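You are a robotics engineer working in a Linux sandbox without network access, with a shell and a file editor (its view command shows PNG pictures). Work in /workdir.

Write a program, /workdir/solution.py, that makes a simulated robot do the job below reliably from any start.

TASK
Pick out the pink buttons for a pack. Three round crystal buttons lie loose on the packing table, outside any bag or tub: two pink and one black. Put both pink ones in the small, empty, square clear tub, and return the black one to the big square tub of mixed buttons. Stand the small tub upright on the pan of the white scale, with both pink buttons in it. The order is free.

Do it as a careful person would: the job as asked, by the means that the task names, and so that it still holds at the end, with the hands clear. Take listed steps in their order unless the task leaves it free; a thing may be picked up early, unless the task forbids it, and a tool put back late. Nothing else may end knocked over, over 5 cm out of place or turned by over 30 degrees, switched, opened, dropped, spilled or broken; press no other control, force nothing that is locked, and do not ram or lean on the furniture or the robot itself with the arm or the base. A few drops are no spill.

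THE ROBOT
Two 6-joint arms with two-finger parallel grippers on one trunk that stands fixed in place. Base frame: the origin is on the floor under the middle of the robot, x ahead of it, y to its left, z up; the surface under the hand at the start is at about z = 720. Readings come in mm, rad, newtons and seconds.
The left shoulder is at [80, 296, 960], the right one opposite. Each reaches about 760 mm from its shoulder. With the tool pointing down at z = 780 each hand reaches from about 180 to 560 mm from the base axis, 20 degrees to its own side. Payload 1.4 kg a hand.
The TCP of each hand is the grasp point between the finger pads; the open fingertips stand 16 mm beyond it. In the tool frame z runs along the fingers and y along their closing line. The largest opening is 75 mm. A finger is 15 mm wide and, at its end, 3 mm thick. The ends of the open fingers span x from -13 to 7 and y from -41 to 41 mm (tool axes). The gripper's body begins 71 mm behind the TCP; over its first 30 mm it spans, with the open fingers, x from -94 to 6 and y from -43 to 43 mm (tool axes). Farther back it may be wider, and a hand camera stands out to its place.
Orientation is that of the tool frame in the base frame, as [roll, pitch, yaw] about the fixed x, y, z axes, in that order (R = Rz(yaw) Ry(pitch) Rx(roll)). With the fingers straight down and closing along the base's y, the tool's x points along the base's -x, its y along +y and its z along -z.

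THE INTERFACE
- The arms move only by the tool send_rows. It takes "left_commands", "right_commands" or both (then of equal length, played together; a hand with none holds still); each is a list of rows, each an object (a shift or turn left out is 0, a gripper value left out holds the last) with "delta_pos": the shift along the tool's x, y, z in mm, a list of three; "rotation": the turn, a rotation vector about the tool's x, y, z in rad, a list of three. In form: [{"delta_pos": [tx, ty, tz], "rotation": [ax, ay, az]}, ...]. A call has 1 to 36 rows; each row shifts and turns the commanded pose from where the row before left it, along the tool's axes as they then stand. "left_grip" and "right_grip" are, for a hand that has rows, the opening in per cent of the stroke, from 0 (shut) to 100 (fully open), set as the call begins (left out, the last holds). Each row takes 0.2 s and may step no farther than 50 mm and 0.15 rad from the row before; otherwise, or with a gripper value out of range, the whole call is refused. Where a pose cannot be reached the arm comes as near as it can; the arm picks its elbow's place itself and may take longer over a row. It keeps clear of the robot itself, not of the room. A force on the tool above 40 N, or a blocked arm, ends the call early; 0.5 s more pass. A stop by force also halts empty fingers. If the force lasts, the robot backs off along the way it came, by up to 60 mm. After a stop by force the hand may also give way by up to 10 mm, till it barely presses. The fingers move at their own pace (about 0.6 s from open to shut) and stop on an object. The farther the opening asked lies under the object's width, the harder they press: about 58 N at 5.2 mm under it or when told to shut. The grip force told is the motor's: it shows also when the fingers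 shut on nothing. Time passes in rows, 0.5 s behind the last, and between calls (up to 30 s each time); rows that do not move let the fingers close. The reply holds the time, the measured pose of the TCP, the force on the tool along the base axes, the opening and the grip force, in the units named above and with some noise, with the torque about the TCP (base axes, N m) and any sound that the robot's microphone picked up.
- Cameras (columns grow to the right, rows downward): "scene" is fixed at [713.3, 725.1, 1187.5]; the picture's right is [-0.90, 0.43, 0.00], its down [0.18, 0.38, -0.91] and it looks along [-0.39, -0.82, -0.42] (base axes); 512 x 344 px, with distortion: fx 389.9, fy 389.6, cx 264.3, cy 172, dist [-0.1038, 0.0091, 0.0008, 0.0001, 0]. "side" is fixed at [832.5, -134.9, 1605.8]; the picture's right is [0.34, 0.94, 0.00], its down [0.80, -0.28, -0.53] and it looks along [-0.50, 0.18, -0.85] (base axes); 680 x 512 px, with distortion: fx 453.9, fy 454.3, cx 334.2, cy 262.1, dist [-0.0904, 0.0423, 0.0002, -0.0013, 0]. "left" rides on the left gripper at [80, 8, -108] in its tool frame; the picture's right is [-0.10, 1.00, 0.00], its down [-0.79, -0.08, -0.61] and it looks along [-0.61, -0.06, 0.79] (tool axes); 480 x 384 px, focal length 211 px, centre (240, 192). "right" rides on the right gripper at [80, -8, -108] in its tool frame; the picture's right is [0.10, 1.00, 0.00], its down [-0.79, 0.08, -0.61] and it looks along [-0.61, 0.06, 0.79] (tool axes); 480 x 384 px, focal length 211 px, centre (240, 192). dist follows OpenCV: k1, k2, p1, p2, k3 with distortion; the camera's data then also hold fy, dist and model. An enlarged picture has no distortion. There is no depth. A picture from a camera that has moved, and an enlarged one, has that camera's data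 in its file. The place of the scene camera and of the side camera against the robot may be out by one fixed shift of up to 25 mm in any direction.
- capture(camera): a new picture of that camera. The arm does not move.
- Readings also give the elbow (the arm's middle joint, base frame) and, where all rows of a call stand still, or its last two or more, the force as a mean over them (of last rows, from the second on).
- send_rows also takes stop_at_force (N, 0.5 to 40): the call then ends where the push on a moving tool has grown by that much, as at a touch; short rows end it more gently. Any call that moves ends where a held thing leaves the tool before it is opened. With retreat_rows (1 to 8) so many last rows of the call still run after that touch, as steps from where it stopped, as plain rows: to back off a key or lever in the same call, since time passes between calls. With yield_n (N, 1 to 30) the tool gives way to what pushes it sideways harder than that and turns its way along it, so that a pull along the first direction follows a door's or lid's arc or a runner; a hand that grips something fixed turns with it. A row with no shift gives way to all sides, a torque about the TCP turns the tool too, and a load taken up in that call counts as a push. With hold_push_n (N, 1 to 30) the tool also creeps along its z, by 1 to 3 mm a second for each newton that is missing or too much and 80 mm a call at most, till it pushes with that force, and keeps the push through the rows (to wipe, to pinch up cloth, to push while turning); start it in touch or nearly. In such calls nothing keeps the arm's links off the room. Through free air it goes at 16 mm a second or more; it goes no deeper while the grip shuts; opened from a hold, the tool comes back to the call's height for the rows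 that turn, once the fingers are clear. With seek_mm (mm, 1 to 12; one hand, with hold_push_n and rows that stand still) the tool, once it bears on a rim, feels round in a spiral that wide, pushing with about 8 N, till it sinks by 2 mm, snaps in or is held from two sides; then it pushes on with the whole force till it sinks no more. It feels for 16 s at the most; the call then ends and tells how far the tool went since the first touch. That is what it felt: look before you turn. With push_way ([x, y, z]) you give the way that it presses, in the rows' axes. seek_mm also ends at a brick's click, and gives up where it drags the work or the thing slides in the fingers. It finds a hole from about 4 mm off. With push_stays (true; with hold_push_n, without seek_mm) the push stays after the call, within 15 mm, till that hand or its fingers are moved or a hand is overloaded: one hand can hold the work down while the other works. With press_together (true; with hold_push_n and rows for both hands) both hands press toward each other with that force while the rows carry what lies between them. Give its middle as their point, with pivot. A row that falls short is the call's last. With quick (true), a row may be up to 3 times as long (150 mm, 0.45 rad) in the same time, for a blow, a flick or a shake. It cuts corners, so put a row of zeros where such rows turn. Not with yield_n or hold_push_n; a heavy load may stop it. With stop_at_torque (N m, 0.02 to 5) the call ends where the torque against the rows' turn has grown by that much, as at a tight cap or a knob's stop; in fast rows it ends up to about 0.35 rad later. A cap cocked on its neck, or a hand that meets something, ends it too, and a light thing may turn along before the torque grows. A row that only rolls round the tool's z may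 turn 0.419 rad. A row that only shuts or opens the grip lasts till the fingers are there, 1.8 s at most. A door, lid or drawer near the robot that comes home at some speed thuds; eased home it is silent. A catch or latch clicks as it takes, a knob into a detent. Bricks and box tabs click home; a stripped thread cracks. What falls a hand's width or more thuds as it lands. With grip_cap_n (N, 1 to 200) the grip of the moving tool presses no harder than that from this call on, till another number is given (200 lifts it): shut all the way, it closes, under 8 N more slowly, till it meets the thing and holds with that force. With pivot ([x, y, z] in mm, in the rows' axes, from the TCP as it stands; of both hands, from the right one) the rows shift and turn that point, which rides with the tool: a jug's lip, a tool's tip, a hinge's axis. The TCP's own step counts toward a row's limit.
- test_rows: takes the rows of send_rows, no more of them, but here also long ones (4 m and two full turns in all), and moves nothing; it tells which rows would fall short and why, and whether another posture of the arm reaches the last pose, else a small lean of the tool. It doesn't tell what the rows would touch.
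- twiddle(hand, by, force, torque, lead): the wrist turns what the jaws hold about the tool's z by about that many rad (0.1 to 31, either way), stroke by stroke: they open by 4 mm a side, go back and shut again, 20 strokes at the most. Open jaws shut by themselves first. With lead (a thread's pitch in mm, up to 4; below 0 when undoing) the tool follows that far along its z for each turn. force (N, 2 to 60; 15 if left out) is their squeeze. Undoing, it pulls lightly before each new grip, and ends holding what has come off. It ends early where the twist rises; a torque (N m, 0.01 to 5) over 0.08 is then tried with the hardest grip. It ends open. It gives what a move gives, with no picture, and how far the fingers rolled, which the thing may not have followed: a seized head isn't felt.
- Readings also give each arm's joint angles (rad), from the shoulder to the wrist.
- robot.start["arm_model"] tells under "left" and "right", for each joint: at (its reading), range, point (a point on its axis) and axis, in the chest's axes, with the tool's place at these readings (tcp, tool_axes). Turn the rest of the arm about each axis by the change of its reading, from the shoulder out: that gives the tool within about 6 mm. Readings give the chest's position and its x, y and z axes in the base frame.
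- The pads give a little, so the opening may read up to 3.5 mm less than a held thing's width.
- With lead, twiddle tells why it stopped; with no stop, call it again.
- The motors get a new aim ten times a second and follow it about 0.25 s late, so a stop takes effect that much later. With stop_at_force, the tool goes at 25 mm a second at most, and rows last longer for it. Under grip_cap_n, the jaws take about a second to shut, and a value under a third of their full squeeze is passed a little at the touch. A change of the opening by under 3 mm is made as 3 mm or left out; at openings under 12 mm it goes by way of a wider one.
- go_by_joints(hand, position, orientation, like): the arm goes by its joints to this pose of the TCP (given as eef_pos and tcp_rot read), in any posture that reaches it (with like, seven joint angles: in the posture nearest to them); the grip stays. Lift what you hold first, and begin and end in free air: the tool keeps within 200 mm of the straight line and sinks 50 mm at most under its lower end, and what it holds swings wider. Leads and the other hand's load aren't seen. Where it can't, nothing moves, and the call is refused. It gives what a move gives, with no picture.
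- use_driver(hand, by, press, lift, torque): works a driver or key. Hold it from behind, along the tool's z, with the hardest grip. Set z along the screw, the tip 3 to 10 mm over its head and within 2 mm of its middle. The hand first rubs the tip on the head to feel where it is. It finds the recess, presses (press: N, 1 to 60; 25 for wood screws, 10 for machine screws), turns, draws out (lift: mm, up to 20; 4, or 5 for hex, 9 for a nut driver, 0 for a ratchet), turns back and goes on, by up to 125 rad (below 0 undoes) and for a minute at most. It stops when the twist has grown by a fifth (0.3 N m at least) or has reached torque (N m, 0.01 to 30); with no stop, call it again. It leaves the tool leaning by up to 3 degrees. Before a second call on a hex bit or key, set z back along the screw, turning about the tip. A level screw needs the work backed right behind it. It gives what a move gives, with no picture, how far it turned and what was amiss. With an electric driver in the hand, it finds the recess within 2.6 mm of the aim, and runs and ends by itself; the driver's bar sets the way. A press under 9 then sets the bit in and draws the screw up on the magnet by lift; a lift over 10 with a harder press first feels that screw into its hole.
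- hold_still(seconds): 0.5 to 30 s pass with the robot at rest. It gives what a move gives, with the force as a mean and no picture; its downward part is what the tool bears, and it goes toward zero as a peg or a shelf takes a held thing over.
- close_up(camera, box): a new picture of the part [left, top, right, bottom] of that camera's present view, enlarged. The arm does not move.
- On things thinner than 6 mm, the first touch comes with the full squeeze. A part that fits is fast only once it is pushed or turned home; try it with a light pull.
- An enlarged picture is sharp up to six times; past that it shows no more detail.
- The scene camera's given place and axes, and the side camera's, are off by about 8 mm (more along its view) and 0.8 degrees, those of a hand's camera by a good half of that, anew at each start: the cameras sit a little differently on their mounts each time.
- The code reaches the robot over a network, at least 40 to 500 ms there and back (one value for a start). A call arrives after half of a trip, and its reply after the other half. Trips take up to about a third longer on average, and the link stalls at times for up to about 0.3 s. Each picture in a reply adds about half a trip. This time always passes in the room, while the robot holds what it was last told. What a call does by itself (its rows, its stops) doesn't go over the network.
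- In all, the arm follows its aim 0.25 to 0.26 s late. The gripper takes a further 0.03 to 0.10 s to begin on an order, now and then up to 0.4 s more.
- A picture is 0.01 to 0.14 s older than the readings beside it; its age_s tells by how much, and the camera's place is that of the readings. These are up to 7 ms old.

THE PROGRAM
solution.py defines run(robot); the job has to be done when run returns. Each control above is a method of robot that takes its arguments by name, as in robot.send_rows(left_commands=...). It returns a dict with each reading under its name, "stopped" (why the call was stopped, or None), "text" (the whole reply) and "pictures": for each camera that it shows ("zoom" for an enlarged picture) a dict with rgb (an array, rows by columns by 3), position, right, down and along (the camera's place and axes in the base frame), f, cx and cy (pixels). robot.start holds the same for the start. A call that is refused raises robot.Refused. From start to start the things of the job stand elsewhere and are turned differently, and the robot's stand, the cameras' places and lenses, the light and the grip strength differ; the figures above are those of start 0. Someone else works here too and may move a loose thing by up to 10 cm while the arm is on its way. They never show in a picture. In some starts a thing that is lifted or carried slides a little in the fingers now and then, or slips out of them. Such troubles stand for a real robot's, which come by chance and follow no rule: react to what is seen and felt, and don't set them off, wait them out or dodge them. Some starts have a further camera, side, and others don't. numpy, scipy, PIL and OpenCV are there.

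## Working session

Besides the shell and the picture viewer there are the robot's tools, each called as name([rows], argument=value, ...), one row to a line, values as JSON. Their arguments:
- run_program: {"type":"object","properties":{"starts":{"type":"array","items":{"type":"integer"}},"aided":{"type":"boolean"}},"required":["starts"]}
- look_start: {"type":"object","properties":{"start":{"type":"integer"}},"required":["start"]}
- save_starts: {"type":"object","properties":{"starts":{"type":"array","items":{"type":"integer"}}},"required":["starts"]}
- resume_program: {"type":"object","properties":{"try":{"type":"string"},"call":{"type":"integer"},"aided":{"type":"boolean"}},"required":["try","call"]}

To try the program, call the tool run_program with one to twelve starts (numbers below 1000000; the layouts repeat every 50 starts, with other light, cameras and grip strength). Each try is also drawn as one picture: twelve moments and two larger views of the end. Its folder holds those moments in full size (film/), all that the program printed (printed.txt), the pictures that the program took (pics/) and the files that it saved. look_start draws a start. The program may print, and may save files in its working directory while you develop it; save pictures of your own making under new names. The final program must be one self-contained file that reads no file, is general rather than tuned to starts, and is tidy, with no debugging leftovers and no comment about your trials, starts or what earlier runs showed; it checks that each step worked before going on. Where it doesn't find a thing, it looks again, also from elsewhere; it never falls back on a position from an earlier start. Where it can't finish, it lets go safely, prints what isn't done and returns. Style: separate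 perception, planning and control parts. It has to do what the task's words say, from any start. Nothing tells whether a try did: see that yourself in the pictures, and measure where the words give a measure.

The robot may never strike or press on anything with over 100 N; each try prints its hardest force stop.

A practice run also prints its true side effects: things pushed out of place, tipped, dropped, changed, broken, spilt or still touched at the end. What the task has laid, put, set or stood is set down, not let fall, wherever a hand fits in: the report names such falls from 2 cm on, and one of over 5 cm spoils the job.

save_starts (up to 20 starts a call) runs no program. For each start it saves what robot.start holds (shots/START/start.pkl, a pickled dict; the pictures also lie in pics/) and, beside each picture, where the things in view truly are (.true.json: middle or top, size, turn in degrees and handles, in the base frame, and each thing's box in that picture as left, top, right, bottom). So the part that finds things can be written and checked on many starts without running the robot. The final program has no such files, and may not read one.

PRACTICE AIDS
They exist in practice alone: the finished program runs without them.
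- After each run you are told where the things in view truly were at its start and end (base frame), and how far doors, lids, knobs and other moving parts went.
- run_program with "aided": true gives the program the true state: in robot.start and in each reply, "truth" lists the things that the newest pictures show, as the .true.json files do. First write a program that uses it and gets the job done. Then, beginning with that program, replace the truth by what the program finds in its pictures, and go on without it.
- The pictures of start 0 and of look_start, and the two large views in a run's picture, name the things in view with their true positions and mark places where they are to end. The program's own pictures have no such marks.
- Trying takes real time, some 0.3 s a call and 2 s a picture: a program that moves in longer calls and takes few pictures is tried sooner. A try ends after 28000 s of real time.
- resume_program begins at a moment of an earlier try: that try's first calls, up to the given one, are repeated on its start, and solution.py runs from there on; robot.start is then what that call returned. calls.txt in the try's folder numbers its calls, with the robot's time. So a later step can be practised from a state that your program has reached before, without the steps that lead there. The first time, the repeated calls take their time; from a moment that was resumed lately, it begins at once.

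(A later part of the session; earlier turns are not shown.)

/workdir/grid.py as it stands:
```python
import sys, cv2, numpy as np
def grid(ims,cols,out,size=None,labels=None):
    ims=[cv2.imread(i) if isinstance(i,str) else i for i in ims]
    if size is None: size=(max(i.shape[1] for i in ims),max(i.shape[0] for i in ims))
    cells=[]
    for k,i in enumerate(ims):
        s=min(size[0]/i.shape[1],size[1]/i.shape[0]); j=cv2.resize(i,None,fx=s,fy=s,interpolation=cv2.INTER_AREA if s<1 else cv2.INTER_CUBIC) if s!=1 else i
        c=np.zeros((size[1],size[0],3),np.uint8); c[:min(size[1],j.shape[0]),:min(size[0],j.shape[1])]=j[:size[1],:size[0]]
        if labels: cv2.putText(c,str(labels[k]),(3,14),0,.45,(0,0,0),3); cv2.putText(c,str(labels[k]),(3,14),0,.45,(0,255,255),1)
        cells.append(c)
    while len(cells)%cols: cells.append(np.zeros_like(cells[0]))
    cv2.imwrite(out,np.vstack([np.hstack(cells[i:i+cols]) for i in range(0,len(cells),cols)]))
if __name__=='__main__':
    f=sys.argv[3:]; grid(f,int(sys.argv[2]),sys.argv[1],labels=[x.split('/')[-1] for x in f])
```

run_program(starts=[57,22,1,13,4,32,26,19], aided=true)

```text
start 57: the program ran to its end; ended at 80 s after 88 calls; force stops 0; side effects: none; picture: runs/006_start57/film.png
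truly, at the start (base frame, mm): crystal button middle [572.0, 230.0, 723.0], turned -69.0 degrees; small tub middle [405.0, 3.0, 745.0], turned -42.0 degrees; crystal button middle [321.0, -116.0, 723.0], turned -124.0 degrees; button scale pan top [528.0, -230.0, 738.0], turned -90.0 degrees; crystal button middle [425.0, 135.0, 723.0], turned 80.0 degrees; square tub middle [618.0, 66.0, 754.0], turned -176.0 degrees; button scale tare button middle [424.0, -285.0, 739.0], slid to -0.0 (shut 0.0, open 2.0); button scale middle [510.0, -230.0, 729.0], turned -90.0 degrees; crystal button middle [523.0, 484.0, 727.0], turned -24.0 degrees; lilac crystal button middle [524.0, 449.0, 728.0], turned 55.0 degrees; crystal button middle [524.0, 499.0, 727.0], turned -37.0 degrees; lilac crystal button middle [522.0, 534.0, 728.0], turned -72.0 degrees; lilac crystal button middle [525.0, 434.0, 728.0], turned 84.0 degrees; crystal button middle [522.0, 560.0, 728.0], turned -18.0 degrees; lilac crystal button middle [529.0, 548.0, 728.0], turned -48.0 degrees; lilac crystal button middle [538.0, 450.0, 730.0], turned 84.0 degrees
truly, at the end (base frame, mm): crystal button middle [572.0, 230.0, 723.0], turned -69.0 degrees; small tub middle [317.0, 32.0, 745.0], turned -41.0 degrees; crystal button middle [321.0, -116.0, 723.0], turned -124.0 degrees; button scale pan top [528.0, -230.0, 738.0], turned -90.0 degrees; crystal button middle [425.0, 135.0, 723.0], turned 80.0 degrees; square tub middle [618.0, 66.0, 754.0], turned -176.0 degrees; button scale tare button middle [424.0, -285.0, 739.0], slid to -0.0 (shut 0.0, open 2.0); lilac crystal button middle [524.0, 449.0, 728.0], turned 55.0 degrees; lilac crystal button middle [525.0, 434.0, 728.0], turned 84.0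 degrees; crystal button middle [523.0, 484.0, 727.0], turned -24.0 degrees; crystal button middle [524.0, 499.0, 727.0], turned -37.0 degrees; lilac crystal button middle [534.0, 424.0, 729.0], turned 42.0 degrees; lilac crystal button middle [522.0, 534.0, 728.0], turned -72.0 degrees; lilac crystal button middle [538.0, 450.0, 730.0], turned 84.0 degrees; lilac crystal button middle [548.0, 426.0, 732.0], turned -13.0 degrees; crystal button middle [522.0, 560.0, 728.0], turned -18.0 degrees
truly, parts that move: button scale tare button slides from 0 (shut) to 2 (open) mm: -0 at the start, -0 to -0 on the way, -0 at the end

start 22: the program ran to its end; ended at 76 s after 86 calls; force stops 0; side effects: none; picture: runs/006_start22/film.png
truly, at the start (base frame, mm): crystal button middle [673.0, 273.0, 723.0], turned -85.0 degrees; small tub middle [499.0, -18.0, 745.0], turned -99.0 degrees; crystal button middle [322.0, -126.0, 723.0], turned -179.0 degrees; button scale pan top [628.0, -280.0, 738.0], turned -90.0 degrees; crystal button middle [590.0, 232.0, 723.0], turned -138.0 degrees; square tub middle [713.0, -13.0, 754.0], turned -102.0 degrees; button scale tare button middle [524.0, -335.0, 739.0], slid to -0.0 (shut 0.0, open 2.0); button scale middle [610.0, -280.0, 729.0], turned -90.0 degrees; hanging shirt middle [516.0, 755.0, 1187.0], its own corners [[219.0, 767.0, 918.0], [814.0, 741.0, 876.0], [713.0, 755.0, 1479.0], [314.0, 755.0, 1482.0]], 12% lying open; crystal button middle [623.0, 434.0, 727.0], turned -24.0 degrees; lilac crystal button middle [624.0, 399.0, 728.0], turned 55.0 degrees
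truly, at the end (base frame, mm): crystal button middle [673.0, 273.0, 723.0], turned -85.0 degrees; small tub middle [499.0, -18.0, 745.0], turned -99.0 degrees; crystal button middle [322.0, -126.0, 723.0], turned -179.0 degrees; button scale pan top [628.0, -280.0, 738.0], turned -90.0 degrees; crystal button middle [590.0, 232.0, 723.0], turned -138.0 degrees; square tub middle [713.0, -13.0, 754.0], turned -102.0 degrees; button scale tare button middle [524.0, -335.0, 739.0], slid to -0.0 (shut 0.0, open 2.0)
truly, parts that move: button scale tare button slides from 0 (shut) to 2 (open) mm: -0 at the start, -0 to -0 on the way, -0 at the end

start 1: the program ran to its end; ended at 75 s after 79 calls; force stops 0; side effects: none; picture: runs/006_start1/film.png
truly, at the start (base frame, mm): crystal button middle [466.0, 227.0, 723.0], turned -176.0 degrees; small tub middle [221.0, 141.0, 745.0], turned 34.0 degrees; crystal button middle [232.0, 19.0, 723.0], turned -153.0 degrees; button scale pan top [478.0, -130.0, 738.0], turned -90.0 degrees; crystal button middle [569.0, 281.0, 723.0], turned -97.0 degrees; square tub middle [495.0, 94.0, 754.0], turned 83.0 degrees; button scale tare button middle [374.0, -185.0, 739.0], slid to -0.0 (shut 0.0, open 2.0); button scale middle [460.0, -130.0, 729.0], turned -90.0 degrees; lilac crystal button middle [553.0, 337.0, 723.0], turned -6.0 degrees; lilac crystal button middle [564.0, 311.0, 723.0], turned 26.0 degrees; lilac crystal button middle [566.0, 330.0, 723.0], turned 4.0 degrees; lilac crystal button middle [567.0, 346.0, 723.0], turned -76.0 degrees; lilac crystal button middle [578.0, 318.0, 723.0], turned 86.0 degrees; small zip bag middle [584.0, 337.0, 724.0], its own corners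 [[532.0, 346.0, 725.0], [557.0, 292.0, 725.0], [637.0, 327.0, 722.0], [612.0, 382.0, 721.0]], 100% lying open; lilac crystal button middle [586.0, 337.0, 723.0], turned -86.0 degrees; lilac crystal button middle [581.0, 351.0, 723.0], turned -36.0 degrees
truly, at the end (base frame, mm): crystal button middle [466.0, 227.0, 723.0], turned -176.0 degrees; small tub middle [221.0, 141.0, 745.0], turned 34.0 degrees; crystal button middle [232.0, 19.0, 723.0], turned -153.0 degrees; button scale pan top [478.0, -130.0, 738.0], turned -90.0 degrees; crystal button middle [569.0, 281.0, 723.0], turned -97.0 degrees; square tub middle [495.0, 94.0, 754.0], turned 83.0 degrees; lilac crystal button middle [475.0, 534.0, 728.0], turned 84.0 degrees; lilac crystal button middle [484.0, 524.0, 729.0], turned 42.0 degrees; lilac crystal button middle [474.0, 549.0, 728.0], turned 55.0 degrees; lilac crystal button middle [489.0, 537.0, 729.0], turned -66.0 degrees; lilac crystal button middle [498.0, 526.0, 732.0], turned -13.0 degrees; button scale tare button middle [374.0, -185.0, 739.0], slid to -0.0 (shut 0.0, open 2.0); lilac crystal button middle [488.0, 550.0, 730.0], turned 84.0 degrees; narrow zip bag of seven lilac buttons middle [504.0, 538.0, 735.0], its own corners [[457.0, 561.0, 730.0], [460.0, 509.0, 729.0], [553.0, 514.0, 738.0], [549.0, 567.0, 739.0]], 100% lying open; lilac crystal button middle [501.0, 545.0, 732.0], turned -43.0 degrees; crystal button middle [473.0, 584.0, 727.0], turned -24.0 degrees
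truly, parts that move: button scale tare button slides from 0 (shut) to 2 (open) mm: -0 at the start, -0 to -0 on the way, -0 at the end

start 13: the program ran to its end; ended at 73 s after 85 calls; force stops 0; side effects: none; picture: runs/006_start13/film.png
truly, at the start (base frame, mm): crystal button middle [576.0, 174.0, 723.0], turned 163.0 degrees; small tub middle [286.0, 121.0, 745.0], turned -88.0 degrees; crystal button middle [453.0, 19.0, 723.0], turned -1.0 degrees; button scale pan top [578.0, -180.0, 738.0], turned -90.0 degrees; crystal button middle [513.0, 201.0, 723.0], turned -169.0 degrees; square tub middle [650.0, 37.0, 754.0], turned 96.0 degrees; button scale tare button middle [474.0, -235.0, 739.0], slid to -0.0 (shut 0.0, open 2.0); button scale middle [560.0, -180.0, 729.0], turned -90.0 degrees; lilac crystal button middle [653.0, 287.0, 723.0], turned -6.0 degrees; lilac crystal button middle [664.0, 261.0, 723.0], turned 26.0 degrees; lilac crystal button middle [666.0, 280.0, 723.0], turned 4.0 degrees; lilac crystal button middle [667.0, 296.0, 723.0], turned -76.0 degrees; lilac crystal button middle [678.0, 268.0, 723.0], turned 86.0 degrees; small zip bag middle [684.0, 287.0, 724.0], its own corners [[632.0, 296.0, 725.0], [656.0, 242.0, 725.0], [737.0, 277.0, 722.0], [712.0, 332.0, 721.0]], 100% lying open; lilac crystal button middle [681.0, 301.0, 723.0], turned -36.0 degrees; lilac crystal button middle [686.0, 287.0, 723.0], turned -86.0 degrees
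truly, at the end (base frame, mm): crystal button middle [576.0, 174.0, 723.0], turned 163.0 degrees; small tub middle [286.0, 121.0, 745.0], turned -88.0 degrees; crystal button middle [453.0, 19.0, 723.0], turned -1.0 degrees; button scale pan top [578.0, -180.0, 738.0], turned -90.0 degrees; crystal button middle [513.0, 201.0, 723.0], turned -169.0 degrees; square tub middle [650.0, 37.0, 754.0], turned 96.0 degrees; button scale tare button middle [474.0, -235.0, 739.0], slid to -0.0 (shut 0.0, open 2.0)
truly, parts that move: button scale tare button slides from 0 (shut) to 2 (open) mm: -0 at the start, -0 to -0 on the way, -0 at the end

start 4: the program ran to its end; ended at 64 s after 79 calls; force stops 0; side effects: none; picture: runs/006_start4/film.png
truly, at the start (base frame, mm): crystal button middle [547.0, 155.0, 723.0], turned 94.0 degrees; small tub middle [353.0, 32.0, 745.0], turned 96.0 degrees; crystal button middle [277.0, -163.0, 723.0], turned -30.0 degrees; button scale pan top [528.0, -180.0, 738.0], turned -90.0 degrees; crystal button middle [477.0, 176.0, 723.0], turned -50.0 degrees; square tub middle [566.0, 27.0, 754.0], turned -90.0 degrees; button scale tare button middle [424.0, -235.0, 739.0], slid to -0.0 (shut 0.0, open 2.0); lilac crystal button middle [525.0, 484.0, 728.0], turned 84.0 degrees; lilac crystal button middle [534.0, 474.0, 729.0], turned 42.0 degrees; narrow zip bag of seven lilac buttons middle [554.0, 488.0, 735.0], its own corners [[507.0, 511.0, 730.0], [510.0, 459.0, 729.0], [603.0, 464.0, 738.0], [599.0, 517.0, 739.0]], 100% lying open; button scale middle [510.0, -180.0, 729.0], turned -90.0 degrees; narrow zip bag of eight lilac buttons middle [550.0, 542.0, 734.0], its own corners [[597.0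, 518.0, 728.0], [594.0, 571.0, 729.0], [502.0, 566.0, 738.0], [505.0, 513.0, 737.0]], 100% lying open; oblong tub middle [552.0, 542.0, 745.0], turned -87.0 degrees; narrow zip bag of lilac buttons and one blue middle [558.0, 488.0, 727.0], its own corners [[606.0, 464.0, 729.0], [603.0, 517.0, 729.0], [510.0, 512.0, 726.0], [513.0, 459.0, 725.0]], 100% lying open; narrow zip bag of blue buttons middle [553.0, 542.0, 727.0], its own corners [[505.0, 566.0, 729.0], [508.0, 513.0, 729.0], [601.0, 519.0, 726.0], [598.0, 571.0, 726.0]], 100% lying open; narrow zip bag of lilac buttons and one teal middle [552.0, 597.0, 734.0], its own corners [[505.0, 621.0, 729.0], [508.0, 569.0, 730.0], [601.0, 574.0, 737.0], [597.0, 627.0, 737.0]], 100% lying open
truly, at the end (base frame, mm): crystal button middle [547.0, 155.0, 723.0], turned 94.0 degrees; small tub middle [353.0, 32.0, 745.0], turned 96.0 degrees; crystal button middle [277.0, -163.0, 723.0], turned -30.0 degrees; button scale pan top [528.0, -180.0, 738.0], turned -90.0 degrees; crystal button middle [477.0, 176.0, 723.0], turned -50.0 degrees; square tub middle [566.0, 27.0, 754.0], turned -90.0 degrees; button scale tare button middle [424.0, -235.0, 739.0], slid to -0.0 (shut 0.0, open 2.0); lilac crystal button middle [525.0, 484.0, 728.0], turned 84.0 degrees; lilac crystal button middle [534.0, 474.0, 729.0], turned 42.0 degrees; narrow zip bag of seven lilac buttons middle [554.0, 488.0, 735.0], its own corners [[507.0, 511.0, 730.0], [510.0, 459.0, 729.0], [603.0, 464.0, 738.0], [599.0, 517.0, 739.0]], 100% lying open; narrow zip bag of lilac buttons and one blue middle [558.0, 488.0, 727.0], its own corners [[606.0, 464.0, 729.0], [603.0, 517.0, 729.0], [510.0, 512.0, 726.0], [513.0, 459.0, 725.0]], 100%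 lying open; oblong tub middle [552.0, 542.0, 745.0], turned -87.0 degrees; button scale middle [510.0, -180.0, 729.0], turned -90.0 degrees
truly, parts that move: button scale tare button slides from 0 (shut) to 2 (open) mm: -0 at the start, -0 to -0 on the way, -0 at the end

start 32: the program ran to its end; ended at 80 s after 79 calls; force stops 0; side effects: none; picture: runs/006_start32/film.png
truly, at the start (base frame, mm): crystal button middle [295.0, 205.0, 723.0], turned 122.0 degrees; small tub middle [279.0, 71.0, 745.0], turned -48.0 degrees; crystal button middle [176.0, -103.0, 723.0], turned 156.0 degrees; button scale pan top [478.0, -180.0, 738.0], turned -90.0 degrees; crystal button middle [398.0, 215.0, 723.0], turned 107.0 degrees; square tub middle [589.0, 87.0, 754.0], turned -91.0 degrees; button scale tare button middle [374.0, -235.0, 739.0], slid to -0.0 (shut 0.0, open 2.0); button scale middle [460.0, -180.0, 729.0], turned -90.0 degrees; lilac crystal button middle [552.0, 287.0, 723.0], turned -6.0 degrees; lilac crystal button middle [564.0, 262.0, 723.0], turned 26.0 degrees; lilac crystal button middle [566.0, 280.0, 723.0], turned 5.0 degrees; lilac crystal button middle [567.0, 297.0, 723.0], turned -76.0 degrees; lilac crystal button middle [578.0, 268.0, 723.0], turned 86.0 degrees; small zip bag middle [584.0, 287.0, 724.0], its own corners [[532.0, 296.0, 725.0], [556.0, 242.0, 725.0], [637.0, 278.0, 722.0], [612.0, 332.0, 721.0]], 100% lying open; lilac crystal button middle [581.0, 301.0, 723.0], turned -36.0 degrees; lilac crystal button middle [586.0, 287.0, 723.0], turned -86.0 degrees
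truly, at the end (base frame, mm): crystal button middle [295.0, 205.0, 723.0], turned 122.0 degrees; small tub middle [279.0, 71.0, 745.0], turned -48.0 degrees; button scale pan top [478.0, -180.0, 738.0], turned -90.0 degrees; crystal button middle [398.0, 215.0, 723.0], turned 107.0 degrees; square tub middle [589.0, 87.0, 754.0], turned -91.0 degrees; button scale tare button middle [374.0, -235.0, 739.0], slid to -0.0 (shut 0.0, open 2.0); oblong tub middle [502.0, 543.0, 745.0], turned -87.0 degrees; button scale middle [460.0, -180.0, 729.0], turned -90.0 degrees; narrow zip bag middle [581.0, 425.0, 722.0], its own corners [[541.0, 455.0, 721.0], [537.0, 401.0, 722.0], [617.0, 395.0, 723.0], [621.0, 450.0, 721.0]], 100% lying open; lilac crystal button middle [552.0, 287.0, 723.0], turned -6.0 degrees; lilac crystal button middle [567.0, 297.0, 723.0], turned -76.0 degrees; lilac crystal button middle [566.0, 280.0, 723.0], turned 5.0 degrees; lilac crystal button middle [581.0, 301.0, 723.0], turned -36.0 degrees; lilac crystal button middle [564.0, 262.0, 723.0], turned 26.0 degrees; small zip bag middle [584.0, 287.0, 724.0], its own corners [[532.0, 296.0, 725.0], [556.0, 242.0, 725.0], [637.0, 278.0, 722.0], [612.0, 332.0, 721.0]], 100% lying open
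truly, parts that move: button scale tare button slides from 0 (shut) to 2 (open) mm: -0 at the start, -0 to -0 on the way, -0 at the end

start 26: the program ran to its end; ended at 88 s after 79 calls; force stops 0; side effects: none; picture: runs/006_start26/film.png
truly, at the start (base frame, mm): crystal button middle [550.0, 222.0, 723.0], turned -56.0 degrees; small tub middle [361.0, 127.0, 745.0], turned 172.0 degrees; crystal button middle [241.0, -281.0, 723.0], turned -29.0 degrees; button scale pan top [528.0, -280.0, 738.0], turned -90.0 degrees; crystal button middle [590.0, 247.0, 723.0], turned 115.0 degrees; square tub middle [574.0, 4.0, 754.0], turned -23.0 degrees; button scale tare button middle [424.0, -335.0, 739.0], slid to -0.0 (shut 0.0, open 2.0); button scale middle [510.0, -280.0, 729.0], turned -90.0 degrees; lilac crystal button middle [522.0, 484.0, 728.0], turned -72.0 degrees; crystal button middle [522.0, 510.0, 728.0], turned -18.0 degrees; crystal button middle [524.0, 449.0, 727.0], turned -37.0 degrees; crystal button middle [523.0, 434.0, 727.0], turned -24.0 degrees; lilac crystal button middle [529.0, 498.0, 728.0], turned -48.0 degrees; lilac crystal button middle [535.0, 486.0, 730.0], turned -35.0 degrees; lilac crystal button middle [524.0, 399.0, 728.0], turned 55.0 degrees; crystal button middle [538.0, 451.0, 727.0], turned -80.0 degrees
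truly, at the end (base frame, mm): crystal button middle [550.0, 222.0, 723.0], turned -56.0 degrees; small tub middle [361.0, 127.0, 745.0], turned 172.0 degrees; crystal button middle [241.0, -281.0, 723.0], turned -29.0 degrees; button scale pan top [528.0, -280.0, 738.0], turned -90.0 degrees; crystal button middle [590.0, 247.0, 723.0], turned 115.0 degrees; square tub middle [574.0, 4.0, 754.0], turned -23.0 degrees; button scale tare button middle [424.0, -335.0, 739.0], slid to -0.0 (shut 0.0, open 2.0); crystal button middle [523.0, 434.0, 727.0], turned -24.0 degrees; crystal button middle [524.0, 449.0, 727.0], turned -37.0 degrees; lilac crystal button middle [522.0, 484.0, 728.0], turned -72.0 degrees; lilac crystal button middle [524.0, 399.0, 728.0], turned 55.0 degrees; crystal button middle [522.0, 510.0, 728.0], turned -18.0 degrees; lilac crystal button middle [525.0, 384.0, 728.0], turned 84.0 degrees; lilac crystal button middle [529.0, 498.0, 728.0], turned -48.0 degrees; lilac crystal button middle [535.0, 486.0, 730.0], turned -35.0 degrees; crystal button middle [538.0, 451.0, 727.0], turned -80.0 degrees
truly, parts that move: button scale tare button slides from 0 (shut) to 2 (open) mm: -0 at the start, -0 to -0 on the way, -0 at the end

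start 19: the program ran to its end; ended at 68 s after 75 calls; force stops 0; side effects: none; picture: runs/006_start19/film.png
truly, at the start (base frame, mm): crystal button middle [662.0, 286.0, 723.0], turned -7.0 degrees; small tub middle [342.0, -53.0, 745.0], turned 140.0 degrees; crystal button middle [337.0, -182.0, 723.0], turned -2.0 degrees; button scale pan top [628.0, -280.0, 738.0], turned -90.0 degrees; crystal button middle [552.0, 100.0, 723.0], turned 37.0 degrees; square tub middle [566.0, -65.0, 754.0], turned -9.0 degrees; button scale tare button middle [524.0, -335.0, 739.0], slid to -0.0 (shut 0.0, open 2.0); button scale middle [610.0, -280.0, 729.0], turned -90.0 degrees; hanging shirt middle [516.0, 755.0, 1187.0], its own corners [[219.0, 767.0, 918.0], [814.0, 741.0, 876.0], [713.0, 755.0, 1479.0], [314.0, 755.0, 1482.0]], 12% lying open; crystal button middle [623.0, 434.0, 727.0], turned -24.0 degrees; lilac crystal button middle [622.0, 484.0, 728.0], turned -72.0 degrees; crystal button middle [624.0, 449.0, 727.0], turned -37.0 degrees; lilac crystal button middle [624.0, 399.0, 728.0], turned 55.0 degrees; crystal button middle [622.0, 510.0, 728.0], turned -18.0 degrees; lilac crystal button middle [625.0, 384.0, 728.0], turned 84.0 degrees
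truly, at the end (base frame, mm): crystal button middle [662.0, 286.0, 723.0], turned -7.0 degrees; small tub middle [342.0, -53.0, 745.0], turned 140.0 degrees; crystal button middle [337.0, -182.0, 723.0], turned -2.0 degrees; button scale pan top [628.0, -280.0, 738.0], turned -90.0 degrees; crystal button middle [552.0, 100.0, 723.0], turned 37.0 degrees; square tub middle [566.0, -65.0, 754.0], turned -9.0 degrees; button scale tare button middle [524.0, -335.0, 739.0], slid to -0.0 (shut 0.0, open 2.0)
truly, parts that move: button scale tare button slides from 0 (shut) to 2 (open) mm: -0 at the start, -0 to -0 on the way, -0 at the end
```

```bash
cd /workdir; grep -c '!!' runs/006*/out.txt; grep -h '!!' runs/006*/out.txt | cut -c1-250 | head; du -sh runs; df -h . | tail -1
```

```text
runs/006_start1/out.txt:0
runs/006_start13/out.txt:0
runs/006_start19/out.txt:0
runs/006_start22/out.txt:1
runs/006_start26/out.txt:0
runs/006_start32/out.txt:0
runs/006_start4/out.txt:0
runs/006_start57/out.txt:0
   !! ["left hand out of reach, approached as far as the arm can: row 4 (row 4: the arm can't take that pose from this posture; short by 3.0 mm and 0.035 rad)"]
641M	runs
/dev/vda        252G  2.2G   79G   3% /
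```

```bash
cd /workdir; python3 - <<'E'
import pickle
from grid import grid
st,log=pickle.load(open('runs/006_start22/log.pkl','rb'))
ims=[];lab=[]
for l in log:
    if l[0]=='survey':
        for p in l[3][1:3]: ims.append(p['rgb'][:,:,::-1]); lab.append(l[1])
for l in log:
    if l[0] in('small','big'):
        for p in l[3][:1]: ims.append(p['rgb'][:,:,::-1]); lab.append(l[0]+l[1])
grid(ims,4,'v/a.png',labels=lab)
E
```

```text
(no output)
```

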